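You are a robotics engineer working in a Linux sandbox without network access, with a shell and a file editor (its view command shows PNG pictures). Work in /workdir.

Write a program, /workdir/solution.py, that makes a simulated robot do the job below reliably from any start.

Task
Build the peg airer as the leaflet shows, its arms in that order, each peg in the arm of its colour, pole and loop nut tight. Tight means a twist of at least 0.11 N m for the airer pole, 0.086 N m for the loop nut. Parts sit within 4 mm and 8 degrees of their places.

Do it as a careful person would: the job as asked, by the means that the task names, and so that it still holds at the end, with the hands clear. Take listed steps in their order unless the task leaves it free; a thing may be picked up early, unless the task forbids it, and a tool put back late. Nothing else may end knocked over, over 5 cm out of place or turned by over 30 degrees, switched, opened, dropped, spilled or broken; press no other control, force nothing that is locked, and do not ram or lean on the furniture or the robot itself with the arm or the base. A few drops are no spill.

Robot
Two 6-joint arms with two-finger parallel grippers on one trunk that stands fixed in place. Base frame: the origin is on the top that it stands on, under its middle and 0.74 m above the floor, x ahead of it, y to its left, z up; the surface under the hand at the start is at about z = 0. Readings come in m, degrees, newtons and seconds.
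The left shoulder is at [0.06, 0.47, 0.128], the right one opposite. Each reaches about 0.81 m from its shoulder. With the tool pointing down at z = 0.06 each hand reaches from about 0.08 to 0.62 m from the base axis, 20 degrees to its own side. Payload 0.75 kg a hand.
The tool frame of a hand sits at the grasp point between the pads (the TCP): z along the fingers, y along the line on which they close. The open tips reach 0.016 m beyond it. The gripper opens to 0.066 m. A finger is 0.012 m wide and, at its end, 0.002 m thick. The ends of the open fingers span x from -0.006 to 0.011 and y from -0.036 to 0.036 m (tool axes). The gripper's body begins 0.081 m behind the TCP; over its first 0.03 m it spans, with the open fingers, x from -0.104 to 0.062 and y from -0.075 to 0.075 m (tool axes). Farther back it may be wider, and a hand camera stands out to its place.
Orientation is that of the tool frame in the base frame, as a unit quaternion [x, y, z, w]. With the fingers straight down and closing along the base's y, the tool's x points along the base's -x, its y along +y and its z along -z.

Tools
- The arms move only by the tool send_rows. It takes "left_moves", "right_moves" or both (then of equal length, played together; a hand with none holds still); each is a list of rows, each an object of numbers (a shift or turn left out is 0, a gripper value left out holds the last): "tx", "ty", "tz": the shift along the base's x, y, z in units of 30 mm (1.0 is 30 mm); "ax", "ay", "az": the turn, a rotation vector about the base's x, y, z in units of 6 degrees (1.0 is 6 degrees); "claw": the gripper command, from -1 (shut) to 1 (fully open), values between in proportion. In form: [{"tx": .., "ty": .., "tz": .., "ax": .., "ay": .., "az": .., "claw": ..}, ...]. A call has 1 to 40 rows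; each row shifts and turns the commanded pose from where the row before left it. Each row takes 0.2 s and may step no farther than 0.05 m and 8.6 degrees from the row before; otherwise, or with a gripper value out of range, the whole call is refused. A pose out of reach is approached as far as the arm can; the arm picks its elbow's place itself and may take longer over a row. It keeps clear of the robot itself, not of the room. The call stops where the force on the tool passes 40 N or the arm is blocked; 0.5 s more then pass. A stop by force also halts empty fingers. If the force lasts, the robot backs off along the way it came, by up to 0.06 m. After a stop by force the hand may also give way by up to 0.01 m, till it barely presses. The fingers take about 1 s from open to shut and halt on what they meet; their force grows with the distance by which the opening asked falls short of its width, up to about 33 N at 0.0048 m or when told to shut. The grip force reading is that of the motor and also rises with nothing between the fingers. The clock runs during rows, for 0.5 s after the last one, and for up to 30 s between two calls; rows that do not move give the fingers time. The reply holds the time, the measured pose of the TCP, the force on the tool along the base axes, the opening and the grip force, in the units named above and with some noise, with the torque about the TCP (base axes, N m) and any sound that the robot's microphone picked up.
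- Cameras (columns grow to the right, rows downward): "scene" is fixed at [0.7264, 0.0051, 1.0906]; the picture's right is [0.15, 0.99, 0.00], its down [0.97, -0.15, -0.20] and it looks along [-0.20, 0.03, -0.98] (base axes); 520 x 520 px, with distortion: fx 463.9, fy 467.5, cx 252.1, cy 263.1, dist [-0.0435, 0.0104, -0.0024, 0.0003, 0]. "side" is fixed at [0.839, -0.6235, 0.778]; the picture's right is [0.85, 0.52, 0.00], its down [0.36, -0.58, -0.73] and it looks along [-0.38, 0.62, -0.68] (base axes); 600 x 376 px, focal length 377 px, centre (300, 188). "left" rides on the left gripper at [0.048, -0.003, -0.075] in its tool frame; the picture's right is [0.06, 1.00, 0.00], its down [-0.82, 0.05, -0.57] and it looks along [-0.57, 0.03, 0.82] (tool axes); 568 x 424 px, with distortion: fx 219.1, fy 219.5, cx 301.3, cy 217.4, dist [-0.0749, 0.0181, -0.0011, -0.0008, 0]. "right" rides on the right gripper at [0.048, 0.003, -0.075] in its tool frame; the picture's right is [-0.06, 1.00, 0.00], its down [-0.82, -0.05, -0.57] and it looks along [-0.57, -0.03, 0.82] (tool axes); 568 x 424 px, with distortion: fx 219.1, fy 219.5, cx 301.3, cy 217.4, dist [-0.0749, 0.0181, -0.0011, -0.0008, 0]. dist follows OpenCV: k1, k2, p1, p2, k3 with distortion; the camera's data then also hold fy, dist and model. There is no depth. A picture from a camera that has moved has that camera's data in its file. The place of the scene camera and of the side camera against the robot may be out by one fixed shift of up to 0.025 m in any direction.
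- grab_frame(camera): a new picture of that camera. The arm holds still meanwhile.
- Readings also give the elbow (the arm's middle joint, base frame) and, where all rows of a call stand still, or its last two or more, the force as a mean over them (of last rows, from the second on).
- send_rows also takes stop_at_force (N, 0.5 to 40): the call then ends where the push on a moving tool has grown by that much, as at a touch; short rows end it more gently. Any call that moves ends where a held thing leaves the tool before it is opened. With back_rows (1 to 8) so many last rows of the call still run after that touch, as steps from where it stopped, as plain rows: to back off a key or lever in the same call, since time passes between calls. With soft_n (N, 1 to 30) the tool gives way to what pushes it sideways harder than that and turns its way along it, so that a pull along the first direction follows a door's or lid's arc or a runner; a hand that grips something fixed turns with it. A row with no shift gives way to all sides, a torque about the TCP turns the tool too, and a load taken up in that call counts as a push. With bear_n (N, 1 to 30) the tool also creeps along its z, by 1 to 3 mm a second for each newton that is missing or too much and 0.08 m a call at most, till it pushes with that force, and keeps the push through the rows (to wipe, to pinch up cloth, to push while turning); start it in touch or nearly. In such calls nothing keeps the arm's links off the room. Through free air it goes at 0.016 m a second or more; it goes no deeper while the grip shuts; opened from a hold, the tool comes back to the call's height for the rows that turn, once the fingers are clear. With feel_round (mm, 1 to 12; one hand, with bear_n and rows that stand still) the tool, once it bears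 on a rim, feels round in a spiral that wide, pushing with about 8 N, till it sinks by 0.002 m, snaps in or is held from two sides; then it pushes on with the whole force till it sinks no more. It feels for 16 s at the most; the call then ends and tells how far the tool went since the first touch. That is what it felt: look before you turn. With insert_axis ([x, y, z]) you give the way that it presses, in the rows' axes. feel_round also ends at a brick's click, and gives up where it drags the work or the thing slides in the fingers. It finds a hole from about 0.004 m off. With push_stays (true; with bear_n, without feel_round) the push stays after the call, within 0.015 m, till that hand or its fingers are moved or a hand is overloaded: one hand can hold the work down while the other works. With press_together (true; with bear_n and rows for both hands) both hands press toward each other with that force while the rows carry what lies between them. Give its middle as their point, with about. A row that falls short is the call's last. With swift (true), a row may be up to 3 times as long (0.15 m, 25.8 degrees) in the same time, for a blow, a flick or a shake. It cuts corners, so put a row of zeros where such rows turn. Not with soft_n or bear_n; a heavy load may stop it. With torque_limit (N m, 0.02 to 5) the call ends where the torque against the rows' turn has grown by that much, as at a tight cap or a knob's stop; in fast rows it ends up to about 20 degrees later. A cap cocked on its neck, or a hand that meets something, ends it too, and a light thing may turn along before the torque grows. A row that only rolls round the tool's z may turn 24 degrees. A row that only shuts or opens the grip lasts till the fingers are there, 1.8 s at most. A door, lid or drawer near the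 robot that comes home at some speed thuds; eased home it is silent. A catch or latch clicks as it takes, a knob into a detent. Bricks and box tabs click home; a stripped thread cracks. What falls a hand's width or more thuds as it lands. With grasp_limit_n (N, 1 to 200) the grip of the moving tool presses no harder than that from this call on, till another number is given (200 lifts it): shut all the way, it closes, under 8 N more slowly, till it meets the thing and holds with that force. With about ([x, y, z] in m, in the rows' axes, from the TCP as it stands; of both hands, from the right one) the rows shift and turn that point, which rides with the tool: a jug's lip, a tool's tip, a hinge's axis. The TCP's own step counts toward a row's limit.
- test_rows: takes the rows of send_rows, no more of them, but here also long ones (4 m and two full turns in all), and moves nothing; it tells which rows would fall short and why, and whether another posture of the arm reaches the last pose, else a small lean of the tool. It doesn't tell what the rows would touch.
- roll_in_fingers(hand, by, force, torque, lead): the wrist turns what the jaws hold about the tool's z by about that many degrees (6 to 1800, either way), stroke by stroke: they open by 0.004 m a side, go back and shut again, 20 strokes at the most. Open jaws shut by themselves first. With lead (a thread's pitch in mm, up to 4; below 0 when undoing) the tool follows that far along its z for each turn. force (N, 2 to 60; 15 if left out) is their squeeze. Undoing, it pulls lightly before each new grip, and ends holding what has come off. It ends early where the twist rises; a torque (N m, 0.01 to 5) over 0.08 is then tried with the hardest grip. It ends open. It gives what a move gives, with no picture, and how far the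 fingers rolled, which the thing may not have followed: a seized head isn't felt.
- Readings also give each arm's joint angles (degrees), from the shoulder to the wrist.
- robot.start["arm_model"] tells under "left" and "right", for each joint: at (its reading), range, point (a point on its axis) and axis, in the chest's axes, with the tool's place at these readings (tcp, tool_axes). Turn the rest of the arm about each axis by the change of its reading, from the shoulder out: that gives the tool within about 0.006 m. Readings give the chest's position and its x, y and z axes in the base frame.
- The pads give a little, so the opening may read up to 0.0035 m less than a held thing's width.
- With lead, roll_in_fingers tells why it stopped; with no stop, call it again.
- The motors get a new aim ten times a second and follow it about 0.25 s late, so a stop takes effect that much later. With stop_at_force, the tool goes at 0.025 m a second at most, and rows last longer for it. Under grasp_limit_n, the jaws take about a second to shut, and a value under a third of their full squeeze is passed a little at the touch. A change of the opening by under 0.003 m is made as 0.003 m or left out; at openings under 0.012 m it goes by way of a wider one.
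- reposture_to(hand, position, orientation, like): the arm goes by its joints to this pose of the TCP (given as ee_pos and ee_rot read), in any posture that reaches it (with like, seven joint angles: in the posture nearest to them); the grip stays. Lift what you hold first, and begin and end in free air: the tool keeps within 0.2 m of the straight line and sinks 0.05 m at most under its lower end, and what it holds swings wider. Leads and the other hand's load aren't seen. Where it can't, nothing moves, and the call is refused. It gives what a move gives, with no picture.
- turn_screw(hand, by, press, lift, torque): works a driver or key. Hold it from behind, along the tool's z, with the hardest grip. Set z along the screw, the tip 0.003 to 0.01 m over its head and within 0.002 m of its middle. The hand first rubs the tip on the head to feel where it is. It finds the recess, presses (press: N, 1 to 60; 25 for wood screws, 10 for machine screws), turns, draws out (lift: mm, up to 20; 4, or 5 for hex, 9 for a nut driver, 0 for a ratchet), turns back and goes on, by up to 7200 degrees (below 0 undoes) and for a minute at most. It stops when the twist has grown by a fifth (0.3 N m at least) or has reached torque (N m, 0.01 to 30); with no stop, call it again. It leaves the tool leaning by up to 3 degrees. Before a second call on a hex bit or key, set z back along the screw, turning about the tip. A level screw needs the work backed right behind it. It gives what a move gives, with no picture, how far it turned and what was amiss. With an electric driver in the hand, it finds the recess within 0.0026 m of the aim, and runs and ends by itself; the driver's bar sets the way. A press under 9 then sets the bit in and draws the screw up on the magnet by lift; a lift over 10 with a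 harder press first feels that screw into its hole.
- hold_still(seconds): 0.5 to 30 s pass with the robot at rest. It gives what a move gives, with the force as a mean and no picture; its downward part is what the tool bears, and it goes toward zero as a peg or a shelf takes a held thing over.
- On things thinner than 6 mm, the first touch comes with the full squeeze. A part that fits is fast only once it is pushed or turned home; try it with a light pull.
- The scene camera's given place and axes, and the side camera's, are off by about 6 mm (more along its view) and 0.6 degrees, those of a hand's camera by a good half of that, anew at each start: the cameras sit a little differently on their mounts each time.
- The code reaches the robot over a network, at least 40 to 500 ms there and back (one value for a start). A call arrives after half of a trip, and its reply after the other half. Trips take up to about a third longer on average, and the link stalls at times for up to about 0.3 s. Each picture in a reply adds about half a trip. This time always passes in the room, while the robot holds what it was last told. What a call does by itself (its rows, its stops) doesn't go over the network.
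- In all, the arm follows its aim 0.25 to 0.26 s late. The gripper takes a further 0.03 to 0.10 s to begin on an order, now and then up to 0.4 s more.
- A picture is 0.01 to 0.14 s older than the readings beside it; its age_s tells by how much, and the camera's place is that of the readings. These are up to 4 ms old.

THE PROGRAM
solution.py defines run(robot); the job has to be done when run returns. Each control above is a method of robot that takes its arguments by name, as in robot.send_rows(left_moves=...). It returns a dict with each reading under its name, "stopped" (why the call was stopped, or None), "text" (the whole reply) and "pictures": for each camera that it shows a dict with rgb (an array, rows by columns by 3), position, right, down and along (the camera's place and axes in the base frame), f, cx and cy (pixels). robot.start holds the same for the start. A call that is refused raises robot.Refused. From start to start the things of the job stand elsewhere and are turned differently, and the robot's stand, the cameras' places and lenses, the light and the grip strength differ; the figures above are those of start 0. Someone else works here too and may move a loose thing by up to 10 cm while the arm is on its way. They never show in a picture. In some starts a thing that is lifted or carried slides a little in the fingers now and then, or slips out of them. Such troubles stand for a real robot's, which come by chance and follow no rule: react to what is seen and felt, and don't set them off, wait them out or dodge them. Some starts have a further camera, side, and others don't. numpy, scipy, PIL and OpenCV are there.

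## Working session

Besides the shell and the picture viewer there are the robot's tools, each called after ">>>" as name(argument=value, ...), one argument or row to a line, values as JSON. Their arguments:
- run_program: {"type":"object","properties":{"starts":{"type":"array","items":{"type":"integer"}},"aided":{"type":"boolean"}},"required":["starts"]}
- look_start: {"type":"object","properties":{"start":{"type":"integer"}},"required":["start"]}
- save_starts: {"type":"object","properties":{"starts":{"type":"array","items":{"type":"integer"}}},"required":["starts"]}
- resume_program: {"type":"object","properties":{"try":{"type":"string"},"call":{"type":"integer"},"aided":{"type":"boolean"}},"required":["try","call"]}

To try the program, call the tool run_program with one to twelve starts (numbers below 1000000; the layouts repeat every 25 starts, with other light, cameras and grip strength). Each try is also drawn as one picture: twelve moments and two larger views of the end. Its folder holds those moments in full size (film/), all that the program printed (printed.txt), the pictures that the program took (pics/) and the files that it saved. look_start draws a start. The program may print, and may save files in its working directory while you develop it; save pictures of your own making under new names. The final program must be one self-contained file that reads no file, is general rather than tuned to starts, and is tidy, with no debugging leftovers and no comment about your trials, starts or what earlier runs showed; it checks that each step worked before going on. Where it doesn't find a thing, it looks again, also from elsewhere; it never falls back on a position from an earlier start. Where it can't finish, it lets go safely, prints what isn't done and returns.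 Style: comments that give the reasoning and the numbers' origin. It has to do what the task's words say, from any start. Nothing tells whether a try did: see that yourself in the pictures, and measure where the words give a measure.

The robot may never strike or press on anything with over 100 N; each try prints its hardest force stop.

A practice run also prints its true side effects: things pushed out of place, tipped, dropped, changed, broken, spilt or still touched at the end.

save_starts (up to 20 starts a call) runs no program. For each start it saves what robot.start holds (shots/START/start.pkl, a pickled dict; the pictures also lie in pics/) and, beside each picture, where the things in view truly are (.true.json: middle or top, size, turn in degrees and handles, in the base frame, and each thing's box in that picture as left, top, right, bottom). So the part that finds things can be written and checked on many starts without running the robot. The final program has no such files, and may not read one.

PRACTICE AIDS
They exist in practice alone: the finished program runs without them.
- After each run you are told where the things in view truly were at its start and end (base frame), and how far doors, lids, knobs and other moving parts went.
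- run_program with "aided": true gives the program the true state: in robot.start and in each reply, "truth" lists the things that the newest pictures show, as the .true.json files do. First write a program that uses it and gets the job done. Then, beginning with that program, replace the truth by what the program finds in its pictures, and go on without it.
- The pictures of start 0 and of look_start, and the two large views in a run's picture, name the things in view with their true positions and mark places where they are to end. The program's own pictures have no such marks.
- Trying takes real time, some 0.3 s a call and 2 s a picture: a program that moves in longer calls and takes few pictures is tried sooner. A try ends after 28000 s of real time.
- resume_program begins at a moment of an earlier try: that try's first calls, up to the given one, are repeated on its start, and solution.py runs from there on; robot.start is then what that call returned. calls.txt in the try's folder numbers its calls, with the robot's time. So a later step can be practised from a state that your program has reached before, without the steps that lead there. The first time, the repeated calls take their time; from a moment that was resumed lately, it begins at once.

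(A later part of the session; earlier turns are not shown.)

```bash
cd /workdir && cat src/f_plan.py
```

```text
# ---------------------------------------------------------------- planning

def skin(low, high):
    """Points at most 18 mm apart on the faces of a box that is given in mm."""
    P = np.array(list(itertools.product(*[np.linspace(a, b, (b - a) // 18 + 2) for a, b in zip(low, high)])))
    return P[((P == low) | (P == high)).any(1)] * MM


HOUSING = np.concatenate([skin((-35, 24, -110), (30, 75, -62)), skin((-35, -75, -110), (30, -24, -62)),
                          skin((30, -25, -112), (62, 25, -72)), skin((-112, -28, -140), (30, 28, -81))])
FINGER = np.r_[np.linspace([(8, 0, 16), (8, 2.5, 16), (-1, 0, 16), (-1, 2.5, 16)],
                           [(20, 0, -37), (20, 22, -37), (-28, 0, -54), (-28, 22, -54)], 10).reshape(-1, 3) * MM, KNUCKLE]
PAD, TIP = np.array([[3, 0, 9], [8, 0, 16]]) * MM

Grip = collections.namedtuple('Grip', 'pose width turns leans rise drawback short', defaults=[0, 0])
ALL_ROUND = range(0, 360, 12)
CROSSWISE = [*range(-144, -47, 8), *range(48, 145, 8)]
GRIPS = {
    'foot': [Grip(frame(Z * 30.7 * MM), 8 * MM, (66, 78, 90, 102, 114, 246, 258, 270, 282, 294), range(-32, 33, 8), 0.05)],
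    'pole': [Grip(frame(Z * 79 * MM), 22 * MM, ALL_ROUND, range(-120, 121, 10), 0.095)],
    'hub': [Grip(frame(Z * 33 * MM), 22 * MM, ALL_ROUND, range(-40, 41, 5), 0.05)],
    'arm': [Grip(frame(np.array([x, 0, 25]) * MM), 12 * MM, (0, 180), range(-42, 43, 4), 0.04, drawback)
            for x, drawback in ((13, 0), (44, 4))],
    'disc': [Grip(frame(Z * 10 * MM), 52 * MM, ALL_ROUND, range(-40, 41, 5), 0.05)],
    'nut': [Grip(frame(Z * 11 * MM), 26 * MM, (0, 180), range(-120, 121, 5), 0.07),
            Grip(frame(Z * 11 * MM), 26 * MM, (-30, -15, 15, 30, 150, 165, 195, 210), range(-40, 41, 5), 0.07, 3),
            Grip(frame(Z * 7 * MM), 26 * MM, (90, 270), CROSSWISE, 0.07)],
    'peg': [Grip(frame(Z * 70 * MM), 26 * MM, ALL_ROUND, range(-144, 145, 8), 0.08),
            Grip(frame(Z * 75 * MM), 26 * MM, ALL_ROUND, range(-48, 49, 8), 0.08, 1),
            Grip(frame(Z * 38 * MM), 12 * MM, ALL_ROUND, CROSSWISE, 0.05, np.inf),
            Grip(frame(Z * 70 * MM), 26 * MM, ALL_ROUND, CROSSWISE, 0.04, np.inf, 5 * MM)],
}
HEAD = 76 * MM * Z
PERIOD = {'foot': 360, 'pole': 12, 'hub': 72, 'arm': 360, 'disc': 12, 'nut': 12, 'peg': 12}
LIKED_LEAN = {'pole': (0, 10), 'hub': (5, 25), 'arm': (-18, 20), 'disc': (5, 25), 'nut': (0, 20), 'peg': (25, 45)}
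Way = collections.namedtuple('Way', 'cost turn lean spare slanted grip')


def grasp(grip, turn, lean):
    """The tool's frame in the frame of the part."""
    return grip.pose @ frame(R=pointing(turn, lean)) @ frame(-PAD - grip.short * Z)


def cheapest(ways, then):
    return min([(way.cost + then[way.turn, way.lean], way) for way in ways], default=(np.inf, None))


def approach(arm, T, retreat, lenient=False):
    """Postures along a straight retreat from the tool frame T, or None where the arm cannot follow it."""
    path = []
    for share in (0, 0.2, 0.55, 1):
        q = arm.joints(shifted(T, retreat * share), 0.604 if lenient else 0.598)
        if q is None or q[4] < 15 - 5 * lenient or max(abs(q[[3, 5]])) > 160 + 8 * lenient or (path and max(abs(q - path[-1])) > 30):
            return None
        path.append(q)
    return path


def spheres(arm, path, width):
    """The centres of spheres that cover the arm in each posture of the path, and their radii."""
    hand = np.concatenate(fingers(FINGER, min(width, OPEN)) + [HOUSING])
    P = []
    for q in path:
        T, (_, (shoulder, _, elbow, wrist, _, _), axes) = arm.tool(q), arm.chain(q)
        crook, wide = shoulder + rz(q[0]) @ ry(q[1]) @ (UPPER_ARM * Z), 18 * MM * axes[2]
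        bends = [shoulder, crook + wide, elbow + wide, elbow - wide, crook - wide, shoulder, elbow, wrist, apply(T, -0.14 * Z)]
        links = np.delete(np.linspace(bends[:-1], bends[1:], 8), [2, 5], 1).reshape(-1, 3)
        P.append(np.r_[apply(T, hand), links])
    return np.array(P), np.repeat([0, 5 * MM, 40 * MM], [2 * len(FINGER), len(HOUSING), len(links)])


class Limb:
    """An arm as an obstacle for the other one, with 20 mm to spare."""

    def __init__(self, arm, path):
        P, radius = spheres(arm, path, OPEN)
        self.T, self.points, self.radius = frame(), P.reshape(-1, 3), np.tile(radius, len(P)) + 0.02
        self.tree = KDTree(self.points)

    def distance(self, P):
        distance, nearest = self.tree.query(P)
        return distance - self.radius[nearest]


class Scene:
    def __init__(self):
        self.things, self.shunned = [], []

    def gaps(self, P, radius, skip=None):
        """The least gap of each set of spheres to the table and to each thing, up to 40 mm."""
        gaps = [(P[..., 2] - radius).min(-1)]
        for thing in self.things:
            if thing is not skip:
                corners = apply(thing.T, thing.points)
                near = np.all((P > corners.min(0) - 0.04 - radius[:, None]) & (P < corners.max(0) + 0.04 + radius[:, None]), -1)
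                distance = np.ones(near.shape)
                distance[near] = thing.distance(P[near])
                gaps.append((distance - radius).min(-1))
        return np.minimum(np.stack(gaps, -1), 0.04)

    def arm_gaps(self, arm, path, width):
        return self.gaps(*spheres(arm, path, width), arm.load)

    def body_gaps(self, body, poses):
        return self.gaps(np.array([apply(T, body.points) for T in poses]), np.zeros(len(body.points)), body)

    def route(self, arm, goal):
        """A path by the joints to the goal, which lifts the shoulder on the way as far as it takes to pass clear."""
        t = np.linspace(0, 1, 41)[:, None]
        best = 0, None
        for lift, fold in itertools.product((0, 4, 8, 13, 20, 30, 40), (0, 0.8)):
            path = arm.q + (goal - arm.q) * (t - 0.9 * np.sin(2 * np.pi * t) / (2 * np.pi))
            path += np.sin(np.pi * t) * [0, -lift, fold * lift, 0, 0, 0]
            gaps = self.arm_gaps(arm, path, arm.width)
            if arm.load:
                gaps = np.minimum(gaps, self.body_gaps(arm.load, [arm.tool(q) @ arm.held for q in path]))
            needed = np.clip(np.minimum(gaps[0] + 0.08 * t, gaps[-1] + 0.08 * (1 - t)), MM, 0.025)
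            room = np.min(1 + (gaps - needed)[2:-2] / np.maximum(needed[2:-2], 5 * MM))
            best = max(best, (room, path), key=lambda b: b[0])
            if room > 0.85:
                break
        if best[1] is None:
            note('  route', arm.q, goal, gaps.min(0) / MM, gaps.argmin(0))
            raise Trouble(f'the {arm.name} arm has no clear way')
        return best[1]

    def costs(self, arm, tools, retreats, width, lenient=False):
        """How awkward each tool frame is to come to and leave; infinite where it cannot be done."""
        tips = np.concatenate(fingers(FINGER[:4], width))
        paths = [approach(arm, T, retreat, lenient) if T[2, 2] < -0.1 and apply(T, tips)[:, 2].min() > -MM else None
                 for T, retreat in zip(tools, retreats)]
        reached = [k for k, path in enumerate(paths) if path]
        costs = np.full(len(paths), np.inf)
        if reached:
            q = np.array([paths[k] for k in reached])
            gaps = self.arm_gaps(arm, q.reshape(-1, 6), width).reshape(len(q), 4, -1).min(1)
            strain = ((q[..., 3] / 200) ** 2 + (q[..., 5] / 250) ** 4 + ((np.maximum([52, 40] - q[..., [2, 4]], 0) / [15, 30]) ** 2).sum(-1)).max(1)
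            costs[reached] = np.where(gaps.min(1) > (-4 * MM if lenient else MM), strain + 3 * np.exp(-gaps / (6 * MM)).sum(1), np.inf)
            for k, T in itertools.product(reached, self.shunned):
                distance, angle = apart(tools[k], T)
                costs[k] += 3 * (distance < 0.1) * max(1 - angle / 25, 0)
        return costs

    @contextlib.contextmanager
    def imagining(self, absent=(), present=()):
        """The scene without some of its things and with some others."""
        real = self.things
        self.things = [thing for thing in real if thing not in absent] + list(present)
        try:
            yield
        finally:
            self.things = real

    def grasps(self, arm, grip, pose, spare, slanted=False, lenient=False):
        """The cost of each grasp, by turn and lean, on a body in that pose."""
        tools = [pose @ grasp(grip, turn, lean) for turn in grip.turns for lean in grip.leans]
        retreats = [grip.rise * (-T[:3, 2] if slanted else Z) for T in tools]
        costs = self.costs(arm, tools, retreats, grip.width + 2 * spare, lenient)
        shut, reached = np.concatenate(fingers(FINGER[:12], grip.width + 4 * MM)), np.flatnonzero(costs < np.inf)
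        if len(reached):
            gaps = self.gaps(np.array([apply(tools[k], shut) for k in reached]), np.zeros(len(shut)))
            costs[reached[gaps.min(1) < -MM]] = np.inf
        return costs.reshape(-1, len(grip.leans))

    def lifts(self, body, retreat):
        gaps = self.body_gaps(body, [shifted(body.T, retreat * share) for share in np.linspace(0, 1, 6)])
        return np.all((gaps[0] < -2 * MM) & (norm(retreat[:2]) == 0) | (gaps[1:] > -MM))

    def picks(self, arm, body, grip, lenient=False):
        """Each way to take the body up from where it is."""
        ways = []
        for spare, slanted in [(8 * MM, False), (4 * MM, False), (5 * MM, True)]:
            if not ways if slanted else self.lifts(body, grip.rise * Z):
                costs = self.grasps(arm, grip, body.T, spare, slanted, lenient) + (spare < 8 * MM)
                for i, j in np.argwhere(costs < np.inf):
                    T = body.T @ grasp(grip, grip.turns[i], grip.leans[j])
                    if not slanted or self.lifts(body, -grip.rise * T[:3, 2]):
                        ways.append(Way(costs[i, j], i, j, spare, slanted, grip))
        return ways

    def puts(self, arm, body, grip, pose, rise):
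        """The cost of letting go in that pose, by the grasp's turn and lean; the body may be turned as it looks alike."""
        period = PERIOD[body.kind]
        turns = grip.turns if period == 360 else ALL_ROUND
        with self.imagining([body]):
            costs = self.grasps(arm, grip._replace(turns=turns, rise=rise), shifted(pose, 6 * MM * Z), 4 * MM)
        return np.array([costs[abs(wrap(np.array(turns) - turn, period)) <= 6].min(0) for turn in grip.turns])

    def holes(self):
        return [self.rack.T @ frame(np.array([-103, 43 * k, 9.5]) * MM) for k in range(-2, 3)]

    def free_holes(self, peg):
        return [T for T in self.holes() if np.sum(self.body_gaps(peg, [T]) < 4 * MM) == 1]

    def free_places(self, body, arms, standing=False):
        """Poses in which the body can lie on the table or a tray, the roomiest places first."""
        rests = RESTS[body.kind][body.kind == 'arm' or body.kind == 'peg' and not standing:]
        rest = min((pose for pose, _, _ in rests), key=lambda pose: abs(pose[2, 2] - body.T[2, 2]))
        corners = apply(rest, body.points)
        rest = shifted(rest, -(corners.min(0) + corners.max(0)) / 2 * [1, 1, 0])
        patch = np.concatenate([circle(24) * r for r in np.linspace(0, np.ptp(corners, axis=0)[:2].max() / 2 + 0.012, 6)])
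        P = np.array(list(itertools.product(np.arange(0.2, 0.7, 0.02), np.arange(-0.6, 0.6, 0.02), (0, 4 * MM))))
        distance = lambda P: np.min([thing.distance(P) for thing in self.things if thing is not body], 0)
        on_table = self.table.find_simplex((P[:, None] + patch)[..., :2]).min(1) >= 0
        borne = (P[:, 2] == 0) | (distance(P[:, None] + patch - MM * Z).max(1) < 0)
        P = P[on_table & borne & (norm(P - self.canopy.T[:3, 3]) > 0.22) & (distance(P[:, None] + np.r_[patch + MM * Z, patch + 0.015 * Z]).min(1) > 0)]
        headroom = distance(P[:, None] + np.outer(np.arange(0.09, 0.3, 0.04), Z)).min(1)
        P, worth = P[headroom > 0.03], headroom[headroom > 0.03]
        for arm in arms:
            worth -= 2 * (norm((P - arm.shoulder)[:, :2]) - 0.45) ** 2
        for _ in range(8):
            if len(P):
                best = P[worth.argmax()]
                yield [frame(best, rz(turn)) @ rest for turn in range(0, 360, 30)]
                P, worth = P[norm(P - best) > 0.06], worth[norm(P - best) > 0.06]

    def mounts(self, arm, body, goal, rise):
        """For each grip that will do for setting the body in, the cost by the grasp's turn and lean."""
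        liked, within = LIKED_LEAN[body.kind]
        return [(grip, self.puts(arm, body, grip, goal, rise) + ((np.array(grip.leans) - liked) / within) ** 2 + grip.drawback)
                for grip in GRIPS[body.kind] if grip.drawback < np.inf]

    def plan(self, arms, body, goal, rise, lenient=False):
        """How to take the body so that the first arm can set it in at goal: (arm, way, where to put it down first)."""
        mounts = self.mounts(arms[0], body, goal, rise)
        cost, way = min((cheapest(self.picks(arms[0], body, grip, lenient), then) for grip, then in mounts), key=lambda c: c[0])
        if cost < np.inf:
            note('  direct', body, cost, way.grip.leans[way.lean], way[3:5], way.grip.drawback, lenient)
            return arms[0], way, None
        return self.detour(arms, body, mounts, rise, lenient)

    def detour(self, arms, body, mounts, rise, lenient=False):
        berths = [Body('berth', None, thing.T) for thing in self.things
                  if thing.kind == 'peg' and thing.T[2, 3] < 3 * MM < thing.T[2, 2] - 0.9 and thing is not body and not lenient]
        for arm, grip in itertools.product(arms, GRIPS[body.kind]):
            ways = self.picks(arm, body, grip, lenient)
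            if not ways:
                continue
            best, enough = (np.inf, None, None), 10
            with self.imagining([body], [self.canopy, *berths]):
                holes = self.free_holes(body) if grip is GRIPS['peg'][0] else []
                for stops in itertools.chain([holes], self.free_places(body, {arm, arms[0]})):
                    for stop in stops:
                        then = self.mounts(arm, body, stop, rise)[0][1] if stops is holes else self.puts(arm, body, grip, stop, 0.04)
                        cost, way = cheapest(ways, then)
                        if cost < best[0]:
                            with self.imagining(present=[Body(body.kind, body.colour, stop)]):
                                cost += min(np.min(self.grasps(arms[0], last, stop, 8 * MM) + then) for last, then in mounts)
                            best = min(best, (cost, way, stop), key=lambda b: b[0])
                    if best[0] < enough:
                        break
                    enough += 0.5
            if best[0] < np.inf:
                note('  via', body, best[2][:3, 3] / MM, best[2][2, 2], best[0], grip.leans[best[1].lean], grip.width, grip.short, lenient)
                return arm, *best[1:]

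    def presses(self, arms, pegs):
        """The cost and the tool frames for each arm's fingertips on its peg's head, both at the same time."""
        total, chosen, limbs = 0, [], []
        for arm, peg in zip(arms, pegs):
            ways = np.array(list(itertools.product(range(0, 360, 15), range(15, 76, 10))))
            tools = [frame(apply(peg.T, HEAD), pointing(*way)) @ frame(-TIP) for way in ways]
            with self.imagining([peg], limbs):
                costs = self.costs(arm, [shifted(T, -0.012 * Z) for T in tools], [0.052 * Z] * len(ways), 8 * MM)
            costs += ((ways[:, 1] - 25) / 30) ** 2
            if costs.min() == np.inf:
                return np.inf, None
            total += costs.min()
            chosen.append(tools[costs.argmin()])
            limbs.append(Limb(arm, approach(arm, chosen[-1], 0.04 * Z, True)))
        return total, chosen

    def work_spot(self, arms, leaflet, trays):
        P = np.array(list(itertools.product(np.arange(0.3, 0.55, 3 * MM), np.arange(-0.1, 0.25, 3 * MM), [0])))
        rim = P[:, None] + circle(48) * 0.068 + 3 * MM * Z
        tips = P[:, None] + circle(48) * 0.155 + 0.083 * Z
        P = P[np.min([apply(inv(leaflet.T), tips)[..., 2]] + [tray.distance(rim) for tray in trays], (0, 2)) > 4 * MM]
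        left, right = [norm((P - arm.shoulder)[:, :2]) for arm in arms]
        return P[np.argmin(right + 5 * np.maximum(left - 0.53, 0))]
```

```bash
cd /workdir && sed -n 1,330p src/g_job.py
```

```text
# ---------------------------------------------------------------- the job

SURVEY = np.array([[0, -25, 110, 0, 85, 0], [-5, 15, 72, -25, 100, -60], [-12, 18, 58, 0, 100, -130],
                   [-10, 25, 55, 35, 110, 35], [-30, 25, 55, 15, 110, 85], [-45, 15, 68, -15, 75, 40],
                   [-45, 15, 65, 15, 70, 130], [-45, 10, 55, -5, 95, 140], [-28, 12, 70, 10, 70, 150],
                   [-8, 10, 75, 0, 85, 160], [-30, 5, 78, -10, 102, 110], [-20, -35, 125, 25, 72, 70.]])
PARK = SURVEY[0]
TABLE = (0.15, -0.65), (0.8, 0.65)

# Heights of each part over its final place: where it clears the airer, first meets it, and comes to rest on it.
Seat = collections.namedtuple('Seat', 'clear rim floor')
SEATS = {kind: Seat(*np.array(heights) * MM) for kind, heights in {
    'pole': (12, 12, 3.5), 'hub': (62, 62, 0), 'arm': (18, 18, 1), 'disc': (24, 24, 1),
    'nut': (12, 12, 6), 'peg': (64.5, 14.5, 11)}.items()}
HOVER = 12 * MM
POCKET, RING = 22.5 * MM, 127.5 * MM


def upright(T):
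    return frame(T[:3, 3], rz(bearing(T[:3, 0])))


class Job:
    def __init__(self, robot):
        self.robot, self.scene = robot, Scene()
        self.left, self.right = self.arms = [Arm(robot, name, robot.start) for name in ('left', 'right')]
        self.trays = [Body('parts tray', 'grey'), Body('arm tray', 'grey')]
        self.scene.rack = self.trays[0]
        self.foot, self.disc = Body('foot', 'slate'), Body('disc', 'slate')
        self.hub, self.pole, self.nut = [Body(kind, 'white') for kind in ('hub', 'pole', 'nut')]
        self.bars, self.pegs = [[Body(kind, colour) for colour in COLOURS] for kind in ('arm', 'peg')]
        self.places = {body: frame(Z * height * MM) for body, height in
                       ((self.foot, 0), (self.pole, 20), (self.hub, 110), (self.disc, 148), (self.nut, 160))}
        self.built, self.loose, self.bound_for = [self.foot], set(), frame()
        self.turned, self.pressed, self.mishaps = collections.Counter(), collections.Counter(), 0

    # ------------------------------------------------------------ moving and looking

    def move(self, arm, q, alone=True):
        """Brings the arm to that posture, clear of everything; unless they work together, the other arm parks first."""
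        other = self.arms[arm is self.left]
        if q is None:
            raise Trouble(f'the {arm.name} arm does not reach')
        if alone and max(abs(other.q - PARK)[:3]) > 25:
            self.move(other, PARK, False)
        self.bound_for = arm.tool(q)
        with self.scene.imagining(present=[Limb(other, [other.q])]):
            arm.travel(self.scene.route(arm, q))

    def look(self, arm):
        if not arm.load and arm.width < OPEN - 3 * MM:
            arm.jaws(OPEN)
        return View(arm, self.robot.grab_frame(camera=arm.name)['pictures'][arm.name])

    def survey(self):
        for arm in self.arms:
            View(arm, self.robot.start['pictures'][arm.name])
        for arm in self.arms[::-1]:
            arm.anchor()
            arm.travel([arm.q, PARK])
        views = []
        for elsewhere in (0, 1, -1):
            for arm in self.arms[::-1]:
                for q in (SURVEY + elsewhere * np.array([4, 0, 0, 0, 0, 12])) * [-arm.sign, 1, 1, -arm.sign, 1, -arm.sign]:
                    arm.travel([arm.q, q])
                    views.append(self.look(arm))
            self.leaflet, order = read_leaflet(calibrate(self.arms, views), views)
            if order:
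                break
        else:
            raise Trouble('the leaflet cannot be read')
        for parts, out, height in ((self.bars, POCKET, 116 * MM), (self.pegs, POCKET + RING, 83.5 * MM)):
            parts.sort(key=lambda part: order.index(part.colour))
            self.places.update({part: frame(R=rz(72 * k)) @ frame([out, 0, height]) for k, part in enumerate(parts)})
        things = self.scene.things = [self.leaflet]
        left, right = [[view for view in views if view.arm is arm] for arm in self.arms]
        for bodies, pictures, low, high in (([self.foot], views, (0.25, -0.25), (0.7, 0.25)),
                                            ([self.trays[1], *self.bars], right, (0.25, -0.65), (0.78, 0)),
                                            ([self.trays[0], self.hub, self.pole, self.nut, self.disc, *self.pegs],
                                             left, (0.22, 0), (0.78, 0.62))):
            for body in bodies:
                if not find(body, pictures, things, low, high):
                    self.search(body)
                self.hang(body)
                things.append(body)

    def search(self, body):
        """Looks for a thing that is not where it was, from the nearer arm's survey postures first."""
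        note('SEARCH', body)
        last = np.array([0.45, 0, 0]) if body.T is None else body.T[:3, 3]
        views = []
        for arm in sorted(self.arms, key=lambda arm: norm(arm.shoulder - last)):
            postures = SURVEY * [-arm.sign, 1, 1, -arm.sign, 1, -arm.sign]
            for q in sorted(postures, key=lambda q: norm(apply(inv(arm.camera(q)), last * [1, 1, 0]) - [0, -0.08, 0.2])):
                try:
                    self.move(arm, q)
                except Trouble:
                    continue
                views.append(self.look(arm))
                if len(views) % 4 == 0 and (body in self.built[1:] and self.refit([body], views, (3, 3, 3, 2, 2, 4))
                                            or find(body, views, self.scene.things, *TABLE)):
                    spy('found', body)
                    body.strayed = False
                    self.hang(body)
                    return views
        raise Trouble(f'the {body} is nowhere to be seen')

    def hang(self, body):
        """A peg that is upright over a hole of the rack hangs in it, which gives its height."""
        for hole in self.scene.holes() if body.kind == 'peg' else ():
            if apart(body.T, hole)[0] < 0.014 and body.T[2, 2] > 0.98:
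                body.T = frame([*body.T[:2, 3], hole[2, 3]])

    def refit(self, bodies, views, spread, pivot=None, moves=(), enough=0.33):
        """Corrects the pose of bodies that move as one from the views, if these show them; tells whether they do."""
        before, fits = [body.T for body in bodies], []
        for move in (np.eye(4), *moves):
            for body, T in zip(bodies, before):
                body.T = move @ T
            support, count = fit(bodies, views, spread, self.scene.things, pivot, (14, 8, 5, 3, 2))
            fits.append(((support - 0.2) * count - (0.13 * fits[0][2] if fits else 0), support, count, [body.T for body in bodies]))
            if fits[0][1] > 0.8:
                break
        _, support, _, poses = max(fits, key=lambda f: f[0])
        P = frame(before[0][:3, 3]) if pivot is None else pivot
        note('  refit', 'airer' if len(bodies) > 2 else bodies[0], float(support), [round(f[0]) for f in fits] if len(fits) > 1 else '', fits[0][2] - 5, untwist(inv(P) @ poses[0] @ inv(before[0]) @ P) / np.repeat([MM, DEG], 3))
        for body, T in zip(bodies, poses if support > enough else before):
            body.T = T
        spy('', bodies[-1])
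        return support > enough

    def place(self, body, base):
        """The final place of a part, going by the pose of another part."""
        return upright(base.T @ inv(self.places[base]) @ self.places[body])

    def stand_airer(self, T):
        for body in self.built:
            body.T = shifted(T @ self.places[body], Z * (SEATS[body.kind].floor if body in self.loose else 0))

    def in_sight(self, bodies, views):
        return sum(len(body.outline(view, self.scene.things)[0]) for body in bodies for view in views) > 25

    def see_airer(self, views):
        """Measures where the airer stands and how it is turned; tells whether the views show it."""
        bars, turns = [bar for bar in self.bars if bar in self.built], np.arange(-180, 180, 2)
        poses = np.array([self.foot.T @ frame(R=rz(turn)) for turn in turns])
        votes = np.ones(len(turns))
        for bar, view in itertools.product(bars, views):
            uv = view.project([apply(T @ self.places[bar], np.linspace([20, 0, 28], [110, 0, 28], 10) * MM) for T in poses])
            votes += np.sum(likeness(bar.colour, view.colours(uv)) * view.shows(uv), 1)
        best = np.argmax(votes * (1 - abs(turns) / 360))
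        if bars: note('  votes', turns[best], votes[best], votes[90])
        self.stand_airer(poses[best])
        core = [body for body in self.built if body.kind in ('foot', 'pole', 'hub')]
        return self.refit(core + bars, views, (3, 3, 0, 0, 0, 4 * (self.hub in core)))

    def see_bar(self, bar, views):
        """Measures where a bar's ring is, with its peg if that is in."""
        peg = self.pegs[self.bars.index(bar)]
        swings = [bar.T @ frame(R=rz(turn)) @ inv(bar.T) for turn in (-6, -3, 3, 6)]
        return self.refit([bar] + [peg] * (peg in self.built), views, (2, 3, 1.5, 0.5, 0.5, 2), bar.T @ frame(RING * X), swings)

    def inspect(self, views):
        """Checks that the airer is as it should be, as far as the views show it: above all its newest part."""
        if not self.see_airer(views) and self.in_sight([self.foot], views):
            self.foot.strayed = True
            raise Trouble('the airer is not where it was')
        for body in [body for body in self.built[:-1] if body.colour in COLOURS] + self.built[-1:]:
            place = body.T
            swings = [self.foot.T @ frame(R=rz(turn)) @ inv(self.foot.T) for turn in (-3, 3) if body.colour in COLOURS]
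            if self.in_sight([body], views) and not self.refit([body], views, (1.5, 1.5, 3, 2, 2, 4), None, swings, 0.25):
                self.search(body)
            if apart(body.T, place)[0] > (0.025 if body.kind == 'peg' else 0.015):
                self.built.remove(body)
                raise Trouble(f'the {body} is not in its place')
            body.T = place

    def hover(self, arm, T, body, alone=True):
        """Brings the tool to T, over a part of the airer, and measures that part from there."""
        self.move(arm, arm.joints(T), alone)
        before, views = body.T, [self.look(arm)]
        self.see_airer(views)
        seen = (self.see_bar(self.bars[self.pegs.index(body)], views) if body.kind == 'peg' else
                self.refit([body], views, (2, 2, 0.5, 0.3, 0.3, 8), body.T @ GRIPS[body.kind][0].pose))
        if not seen or apart(body.T, before)[0] > 0.02:
            self.foot.strayed = True
            raise Trouble(f'the {body} is not where it was')

    # ------------------------------------------------------------ taking and placing

    def take(self, arm, body, way):
        """Closes the fingers on the body. False if it was not where it was thought to be."""
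        _, turn, lean, spare, slanted, grip = way
        hold = grasp(grip, grip.turns[turn], grip.leans[lean])
        planned = body.T @ hold
        retreat = grip.rise * (-planned[:3, 2] if slanted else Z)
        self.move(arm, arm.joints(shifted(planned, retreat)))
        views, tilt = [self.look(arm)], 0.3 if body.T[2, 2] > 0.99 else 3
        if not self.in_sight([body], views):
            arm.line(shifted(planned, 0.03 * unit(retreat)))
            views.append(self.look(arm))
        if not self.refit([body], views, (4, 4, 0.5, tilt, tilt, 5), frame((body.T @ grip.pose)[:3, 3]),
                          enough=0.5 if body.kind == 'arm' else 0.36):
            self.scene.shunned.append(planned)
            self.search(body)
            return False
        T = body.T @ hold
        distance, angle = apart(T, planned)
        if distance > 4 * MM or angle > 8:
            return False
        arm.jaws(grip.width + 2 * spare)
        arm.retreat = retreat
        arm.line(shifted(T, unit(retreat) * MM))
        arm.settle(PAD, apply(T, PAD))
        off = apply(inv(arm.tool()) @ T, PAD) - PAD
        width = arm.jaws(0)
        note('  grip', body, width / MM)
        if not -4.5 * MM < width - grip.width < 3 * MM:
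            raise Trouble(f'the fingers missed the {body}')
        arm.load, arm.grip, arm.chances = body, grip, 0
        arm.gripped = arm.held = frame(off * [1, 0, 1]) @ inv(hold)
        return True

    def withdraw(self, arm):
        retreat, arm.retreat = arm.retreat, None
        T = shifted(arm.tool(), retreat)
        arm.sink(-6 * MM)
        arm.line(arm.raised(T, 0) if arm.joints(T, 0.6) is None else T)

    def let_go(self, arm):
        body, arm.load = arm.load, None
        body.T = arm.tool() @ arm.held
        arm.jaws(arm.grip.width + 8 * MM)
        self.withdraw(arm)

    def see_load(self, arm):
        """Measures how the load sits in the fingers, where it may have slid down or swung about the pads."""
        view, body = self.look(arm), arm.load
        tool = arm.tool(view.q)
        body.T, pads = tool @ arm.gripped, tool @ frame(PAD)
        slides = [frame((tool[:3, 1] * tool[2, 1] - Z) * d * MM) for d in (5, 10, 15)]
        swings = [pads @ frame(R=ry(d)) @ inv(pads) for d in (-36, -24, -12, 12, 24, 36)]
        self.refit([body], [view], (2, 0.7, 2, 1, 4, 1), pads, slides + swings)
        arm.held = inv(tool) @ body.T
        distance, angle = apart(arm.gripped @ arm.grip.pose, arm.held @ arm.grip.pose)
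        if distance > 4 * MM or angle > 7:
            arm.gripped = arm.held
        if angle > 18:
            raise Trouble(f'the {body} has swung in the fingers')
        return view

    def carry(self, arm, goal, rise):
        """Brings the load to that height over the goal, in the handiest of the turns that look alike, and returns it."""
        body = arm.load
        goals = [goal @ frame(R=rz(turn)) for turn in range(0, 360, PERIOD[body.kind])]
        tools = [shifted(T, 6 * MM * Z) @ inv(arm.held) for T in goals]
        costs = self.scene.costs(arm, tools, [rise * Z] * len(goals), arm.grip.width + 8 * MM, lenient=True)
        if costs.min() == np.inf:
            raise Trouble(f'the {body} cannot be placed as it is held')
        self.move(arm, arm.joints(shifted(tools[costs.argmin()], rise * Z)))
        return goals[costs.argmin()]

    def put_down(self, arm, pose):
        body, rack = arm.load, self.scene.rack
        if body.kind == 'peg' and pose[2, 2] > 0.9 and pose[2, 3] > 8 * MM:
            offset = self.insert(arm, rack, inv(rack.T) @ pose)
            self.let_go(arm)
            body.T = rack.T @ offset
        else:
            pose = self.carry(arm, pose, 0.03)
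            self.see_load(arm)
            arm.retreat = 0.04 * Z
            arm.line(shifted(pose, 3 * MM * Z) @ inv(arm.held))
            place = apply(pose @ inv(arm.held), PAD)
            arm.seat(PAD, place, 1, place[2], 4 * MM, -1)
            self.let_go(arm)

    def unload(self, arm):
        """Sets the load down on the first free place that suits the way it is held."""
        scene, body = self.scene, arm.load
        holes = scene.free_holes(body) if body.kind == 'peg' and arm.chances > -2 else []
        for pose in itertools.chain(holes, *scene.free_places(body, [arm]), *scene.free_places(body, [arm], True)):
            if scene.costs(arm, [shifted(pose, 6 * MM * Z) @ inv(arm.held)], [0.08 * Z], arm.width + 0.01)[0] < np.inf:
                return self.put_down(arm, pose)
        raise Trouble(f'there is no safe place for the {body}')

    def shift_peg(self, peg):
        """Moves a peg out of the way, to where it can be taken for even the farthest ring."""
        spot, rise = self.scene.canopy.T[:3, 3], SEATS['peg'].clear + HOVER
        ring = frame(spot, rz(bearing(spot - self.left.shoulder))) @ self.places[self.pegs[0]]
        for _ in range(3):
            if peg.strayed:
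                self.search(peg)
            mounts = self.scene.mounts(self.left, peg, ring, rise)
            plan = self.scene.detour(self.arms, peg, mounts, rise) or self.scene.detour(self.arms, peg, mounts, rise, True)
            if plan and self.take(plan[0], peg, plan[1]):
                self.withdraw(plan[0])
                return self.put_down(plan[0], plan[2])
        raise Trouble(f'the {peg} cannot be moved out of the way')

    def fetch(self, arm, body, goal):
        """Gets the body into that arm's fingers in a way that suits the goal."""
        arms, rise = sorted(self.arms, key=lambda other: other is not arm), SEATS[body.kind].clear + HOVER
        for _ in range(8):
            if body.strayed:
                self.search(body)
            plan = self.scene.plan(arms, body, goal, rise)
            if not plan:
                near = [peg for peg in self.pegs if peg is not body and peg not in self.built
                        and body.distance(apply(peg.T, peg.points)).min() < 0.03]
                if near:
                    self.shift_peg(near[0])
                    continue
                plan = self.scene.plan(arms, body, goal, rise, lenient=True)
            if not plan:
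                break
            taker, way, stop = plan
            if self.take(taker, body, way):
                taker.chances = 2 * (stop is None)
                self.withdraw(taker)
                if stop is None:
                    return
                self.put_down(taker, stop)
        body.strayed = True
        raise Trouble(f'the {body} cannot be picked up')

    def insert(self, arm, base, offset):
        """Sets the load in at its place, given in the frame of the base, and returns that place as it was turned."""
```

```bash
cd /workdir && sed -n 330,640p src/g_job.py
```

```text
        """Sets the load in at its place, given in the frame of the base, and returns that place as it was turned."""
        body = arm.load
        clear, rim, floor = SEATS[body.kind] if base in self.built else SEATS['peg']._replace(floor=5 * MM)
        arm.chances -= 1
        goal = upright(base.T @ offset)
        offset = offset @ inv(goal) @ self.carry(arm, goal, clear + HOVER)
        arm.retreat = HOVER * Z
        views, guess = [], base.T
        for heights in ([clear], [rim]) if clear == rim else ([clear, rim + 4 * MM], [rim]):
            views.append(self.see_load(arm))
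            base.T = guess
            seen = (self.see_bar(base, views) if base.kind == 'arm' else
                    self.refit([base], views, (1.5, 1.5, 0.2, 0.1, 0.1, 3), frame(goal[:3, 3])))
            if not seen and base in self.built and self.in_sight([base], views) and not self.see_airer(views):
                self.foot.strayed = True
                raise Trouble('the airer is not where it was')
            goal = upright(base.T @ offset)
            for height in heights:
                over = shifted(goal, (height + 5 * MM) * Z)
                distance, angle = apart(arm.tool() @ arm.held, over)
                if distance > 4 * MM or angle > 1.5:
                    arm.line(over @ inv(arm.held))
                arm.retreat = (clear + HOVER - height) * Z
        lead = Z * (clear - rim)
        arm.settle(apply(arm.held, lead), apply(over, lead), height=2.5 * MM)
        arm.retreat = (clear + HOVER) * Z
        place = apply(goal, lead)
        met = arm.seat(apply(arm.held, lead), place, place[2] + rim, place[2] + floor,
                       (4.5 if body.kind == 'arm' else 7) * MM, (4 if base.kind == 'arm' else 6) * MM)
        view = self.see_load(arm)
        if base.kind == 'arm':
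            self.see_bar(base, [view])
        off = apply(body.T, lead) - apply(base.T @ offset, lead)
        note('  height', off / MM, met)
        if not met or norm(off[:2]) > 9 * MM or off[2] > floor + (7 * MM if base.kind == 'arm' else max(3 * MM, 0.3 * (rim - floor))):
            arm.retreat = (clear + HOVER - off[2]) * Z
            raise Trouble(f'the {body} did not go in')
        arm.retreat = max(clear + HOVER, arm.grip.rise) * Z
        return offset

    def persist(self, step, *arguments):
        """Runs a step; after a mishap it backs the hands off and runs it again."""
        self.scene.shunned = []
        for tries_left in range(5, -1, -1):
            try:
                for arm in self.arms:
                    self.back_off(arm)
                for arm in self.arms:
                    if arm.load and arm.chances <= 0:
                        self.unload(arm)
                if self.foot.strayed:
                    self.inspect(self.search(self.foot))
                return step(*arguments)
            except Trouble as trouble:
                note('TROUBLE', trouble)
                self.mishaps += 1
                self.scene.shunned.append(self.bound_for)
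                if not tries_left or self.mishaps > 25:
                    raise

    def back_off(self, arm):
        if arm.load is self.foot:
            arm.load = None
        if arm.retreat is not None:
            if not arm.load:
                arm.jaws(arm.width + 0.012)
            self.withdraw(arm)

    def mount(self, arm, body, base):
        if body in self.built:
            return
        note('mount', body)
        if arm.load is not body:
            self.fetch(arm, body, self.place(body, base))
        self.places[body] = self.places[base] @ self.insert(arm, base, inv(self.places[base]) @ self.places[body])
        self.built.append(body)
        if body.kind in ('pole', 'nut', 'peg'):
            self.loose.add(body)
        self.let_go(arm)
        self.inspect([self.look(arm)])

    # ------------------------------------------------------------ the steps

    def drag_foot(self):
        foot, grip, spot = self.foot, GRIPS['foot'][0], self.scene.canopy.T[:3, 3]
        stud = grip.pose[:3, 3]
        for attempt in range(6):
            foot.T = frame(foot.T[:3, 3] * [1, 1, 0], rz(bearing(spot - foot.T[:3, 3])))
            gap = spot - foot.T[:3, 3]
            note('drag', gap / MM)
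            if norm(gap + 2 * MM * X) < (5 + attempt) * MM:
                return
            options = [(*cheapest(self.scene.picks(arm, foot, grip), self.scene.puts(arm, foot, grip, shifted(foot.T, gap), grip.rise)), arm)
                       for arm in self.arms if not arm.load]
            cost, way, arm = min(options, key=lambda option: option[0])
            if cost == np.inf:
                break
            note('  plan', arm.name, cost, grip.leans[way.lean], grip.turns[way.turn])
            if not self.take(arm, foot, way):
                continue
            for _ in range(6):
                gap = (spot - apply(arm.tool() @ arm.held, stud)) * [1, 1, 0]
                if norm(gap) > 1.5 * MM and arm.width > 6.3 * MM:
                    n = int(norm(gap) / (7 * MM)) + 1
                    path = [arm.joints(shifted(arm.tool(), gap * k / n)) for k in range(1, n + 1)]
                    arm.steer([arm.aim + q - arm.q for q in path[:9] if q is not None], 1)
            self.let_go(arm)
            foot.T = frame(apply(foot.T, stud) * [1, 1, 0])
            if not self.refit([foot], [self.look(arm)], (4, 4, 0, 0, 0, 0), enough=0.5):
                self.search(foot)
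        raise Trouble('the foot cannot be brought within reach of both hands')

    def clear_spot(self):
        scene = self.scene
        spot = scene.canopy.T[:3, 3]
        for peg in sorted(self.pegs, key=lambda peg: -peg.T[2, 2] - norm(peg.T[:3, 3] - spot)):
            out = norm((apply(peg.T, peg.points) - spot)[:, :2]).min()
            with scene.imagining(present=[scene.canopy]):
                shut_in = out < 0.15 or out < 0.22 and all(way.cost > 8 for way in scene.picks(self.left, peg, GRIPS['peg'][0]))
            if out < 0.22: note('near', peg, out / MM, shut_in)
            if shut_in:
                self.shift_peg(peg)

    def screw(self, body, stroke, least):
        arm, grip = self.left, GRIPS[body.kind][0]
        starts = [grasp(grip, turn, 0) for turn in grip.turns if arm.joints(body.T @ grasp(grip, turn, 0)) is not None]
        if not starts:
            raise Trouble(f'the {body} is out of reach')
        hold = min(starts, key=lambda hold: abs(arm.joints(body.T @ hold)[5] + stroke / 2 - 20))
        self.hover(arm, arm.raised(body.T @ hold, grip.rise - SEATS[body.kind].floor), body)
        T = upright(body.T) @ hold
        arm.jaws(grip.width + 0.022)
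        arm.retreat = grip.rise * Z
        axis = np.r_[body.T[:2, 3], (self.places[body] @ grip.pose)[2, 3] + 2.5 * MM]
        arm.line(shifted(T, axis - apply(T, PAD * Z)))
        torques = [0]
        tight = lambda: np.mean(torques[-2:]) > 0.26 or min(torques[-6:]) > 0.19
        for _ in range(20):
            arm.settle(PAD * Z, axis, 1.3 * MM, 2.5 * MM)
            if not -3.5 * MM < arm.jaws(0) - grip.width < 2 * MM:
                raise Trouble(f'the fingers missed the {body}')
            turns, centres = [], []
            while arm.aim[5] < stroke / 2 - 5 and not tight():
                step = min(48 if torques[-1] < 0.14 and body in self.loose else 15, stroke / 2 - arm.aim[5])
                arm.roll(step, 0 if turns else arm.lowering(4 * MM))
                self.turned[body] += step
                turns.append(arm.q[5])
                torques.append(arm.reply[arm.name + '_moment'][2])
                centres.append(apply(arm.tool(), PAD * Z) - axis)
            note('  stroke', arm.width / MM, np.mean(centres, 0) / MM, torques[-len(centres):], self.turned[body])
            arm.jaws(grip.width + 0.022)
            self.places[body] = frame(self.places[body][:3, 3], rz(bearing((inv(self.foot.T) @ arm.tool())[:3, 0])))
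            self.stand_airer(self.foot.T)
            if tight():
                break
            if len(turns) > 3:
                swing = np.exp(-1j * DEG * np.array(turns))
                middle = np.linalg.lstsq(np.c_[swing ** 0, swing], np.array(centres) @ [1, 1j, 0], rcond=None)[0][0]
                axis[:2] += np.clip([0.6 * middle.real, 0.6 * middle.imag], -2 * MM, 2 * MM)
            arm.roll(-stroke, arm.lowering(-4 * MM, 0))
        if not tight() or self.turned[body] < least:
            raise Trouble(f'the {body} does not screw down')
        self.loose.discard(body)
        self.withdraw(arm)
        self.inspect([self.look(arm)])

    def turn_hub(self, bar, by):
        """Pushes the bar round clockwise with the shut fingers, 0.1 m from the pole."""
        arm, scene = self.right, self.scene
        start = bearing(bar.T[:3, 0])
        spots = [self.foot.T[:3, 3] + rz(start + a) @ [0.1, 0, 0.135] for a in np.linspace(16, 6 - by, 22)]
        sweeps = np.array([[frame(P, pointing(heading, lean)) @ frame(-PAD) for P in spots]
                           for heading in range(0, 360, 20) for lean in range(-40, 41, 10)])
        costs = scene.costs(arm, sweeps[:, 0], [0.05 * Z] * len(sweeps), 0)
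        with scene.imagining(set(self.bars) & set(self.built)):
            costs += sum(scene.costs(arm, sweeps[:, k], [0.05 * Z] * len(sweeps), 0) for k in (7, 14, 21))
        note('turn hub', by, costs.min(), costs.argmin())
        if costs.min() == np.inf:
            raise Trouble('the hub cannot be turned')
        tools = list(sweeps[costs.argmin()])
        self.move(arm, arm.joints(shifted(tools[0], 0.05 * Z)))
        arm.jaws(0)
        arm.retreat = 0.05 * Z
        arm.line(tools[0])
        self.foot.strayed = True
        arm.follow([arm.joints(T) for T in tools + tools[-2:-4:-1]])
        self.foot.strayed = False
        self.stand_airer(self.foot.T @ frame(R=rz(-by)))
        self.withdraw(arm)
        self.inspect([self.look(arm)])

    def fit_pole(self):
        if self.pole not in self.built and apart(self.foot.T, self.scene.canopy.T)[0] > 0.015:
            self.drag_foot()
        self.mount(self.left, self.pole, self.foot)
        self.screw(self.pole, 300, 500)

    def handy_pocket(self):
        """The direction of the pocket that the right hand fills best."""
        directions = range(240, 300, 5)
        pockets = [frame(self.foot.T[:3, 3], rz(d)) @ self.places[self.bars[0]] for d in directions]
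        costs = [min(then.min() for _, then in self.scene.mounts(self.right, self.bars[0], T, 0.03)) for T in pockets]
        note('direction', np.array(costs))
        return directions[2 + np.argmin(np.convolve(np.minimum(costs, 20), np.ones(5), 'valid'))]

    def fit_bar(self, direction):
        bar = self.right.load or next(bar for bar in self.bars if bar not in self.built)
        ahead = lambda bar: wrap(bearing(self.place(bar, self.foot)[:3, 0]) - direction - 155) + 155
        for _ in range(7):
            handles = [bar for bar in self.bars if bar in self.built]
            if ahead(bar) < 12 or not handles or self.right.load:
                return self.mount(self.right, bar, self.hub)
            handle = min(handles, key=ahead)
            self.turn_hub(handle, min(ahead(bar), 72 + ahead(handle), 85))
        raise Trouble('the hub does not turn')

    def fit_nut(self):
        self.mount(self.left, self.nut, self.disc)
        self.screw(self.nut, 180, 1000)

    def press_pair(self, peg):
        """Presses the peg home while the other hand does the same to one across the airer, lest that tip."""
        arms, k = [self.right, self.left], self.pegs.index(peg)
        options = []
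        for partner in self.pegs[k - 2], self.pegs[k - 3]:
            for pair in (peg, partner), (partner, peg):
                cost, tools = self.scene.presses(arms, pair)
                options.append((cost + 2 * (partner not in self.loose), pair, tools))
        cost, pair, tools = min(options, key=lambda option: option[0])
        note('press', *pair, np.array([o[0] for o in options]), [round(np.arccos(-T[2, 2]) / DEG) for T in tools or ()])
        if cost == np.inf:
            raise Trouble(f'the {peg} cannot be pressed home')
        for arm, peg, T in reversed(list(zip(arms, pair, tools))):
            self.hover(arm, shifted(T, 0.04 * Z), peg, arm is self.left)
            head = apply(peg.T, HEAD)
            arm.jaws(8 * MM)
            arm.retreat = 0.04 * Z
            arm.line(shifted(T, head + 7 * MM * Z - apply(T, TIP)))
            arm.settle(TIP, head + 6 * MM * Z)
            if not arm.seat(TIP, head - SEATS['peg'].floor * Z * (peg in self.loose), 1, head[2], 4 * MM, -1):
                raise Trouble(f'the fingertips missed the {peg}')
        homes = np.array([apply(self.place(peg, self.foot), HEAD)[2] for peg in pair])
        proud = [np.array([apply(arm.tool(), TIP)[2] for arm in arms]) - homes]
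        for heights in zip(*[arm.pressing(TIP, range(4, 25, 4)) for arm in arms]):
            proud.append(heights - homes)
            note('  proud', proud[-2] / MM, proud[-1] / MM)
            peek(self, pair)
            if proud[-2].max() < 0.5 * MM:
                break
        for arm in arms:
            arm.steer(arm.aims([arm.q]))
        for arm in arms:
            self.withdraw(arm)
        peek(self, pair)
        self.loose -= {peg for peg, height in zip(pair, proud[-1]) if -3.5 * MM < height < 0.5 * MM}
        self.pressed.update(pair)
        self.stand_airer(self.foot.T)

    def fit_peg(self):
        missing = [peg for peg in self.pegs if peg not in self.built]
        if missing:
            peg = self.left.load or missing[0]
            self.mount(self.left, peg, self.bars[self.pegs.index(peg)])
        else:
            self.press_pair(min((peg for peg in self.pegs if peg in self.loose), key=self.pressed.__getitem__))

    def build(self):
        scene = self.scene
        self.survey()
        spy('survey', self)
        scene.table = Delaunay(np.concatenate([apply(t.T, t.points) for t in scene.things] + [[a.shoulder for a in self.arms]])[:, :2])
        scene.canopy = Body('canopy', None, frame(scene.work_spot(self.arms, self.leaflet, self.trays)))
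        note('spot', scene.canopy.T[:3, 3] / MM)
        self.persist(self.clear_spot)
        self.persist(self.drag_foot)
        self.persist(self.fit_pole)
        direction = self.handy_pocket()
        self.stand_airer(frame(self.foot.T[:3, 3], rz(direction)))
        self.persist(self.mount, self.left, self.hub, self.pole)
        while set(self.bars) - set(self.built):
            self.persist(self.fit_bar, direction)
        self.persist(self.mount, self.left, self.disc, self.hub)
        self.persist(self.fit_nut)
        while any(peg not in self.built or peg in self.loose and self.pressed[peg] < 3 for peg in self.pegs):
            self.persist(self.fit_peg)
        self.persist(self.fit_nut)

    def finish(self):
        """Empties the hands, brings them clear and says what is not done."""
        for arm in self.arms:
            try:
                self.back_off(arm)
                if arm.load:
                    self.unload(arm)
                self.move(arm, PARK, False)
            except Trouble as trouble:
                print(f'The {arm.name} hand is not clear: {trouble}.')
        for part in self.pole, self.hub, *self.bars, self.disc, self.nut, *self.pegs:
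            if part not in self.built or part in self.loose:
                print(f'Not done: the {part} is not {"fast" if part in self.built else "fitted"}.')


def run(robot):
    job = Job(robot)
    try:
        job.build()
    except Trouble as trouble:
        print(f'Stopped, because {trouble}.')
    job.finish()
```

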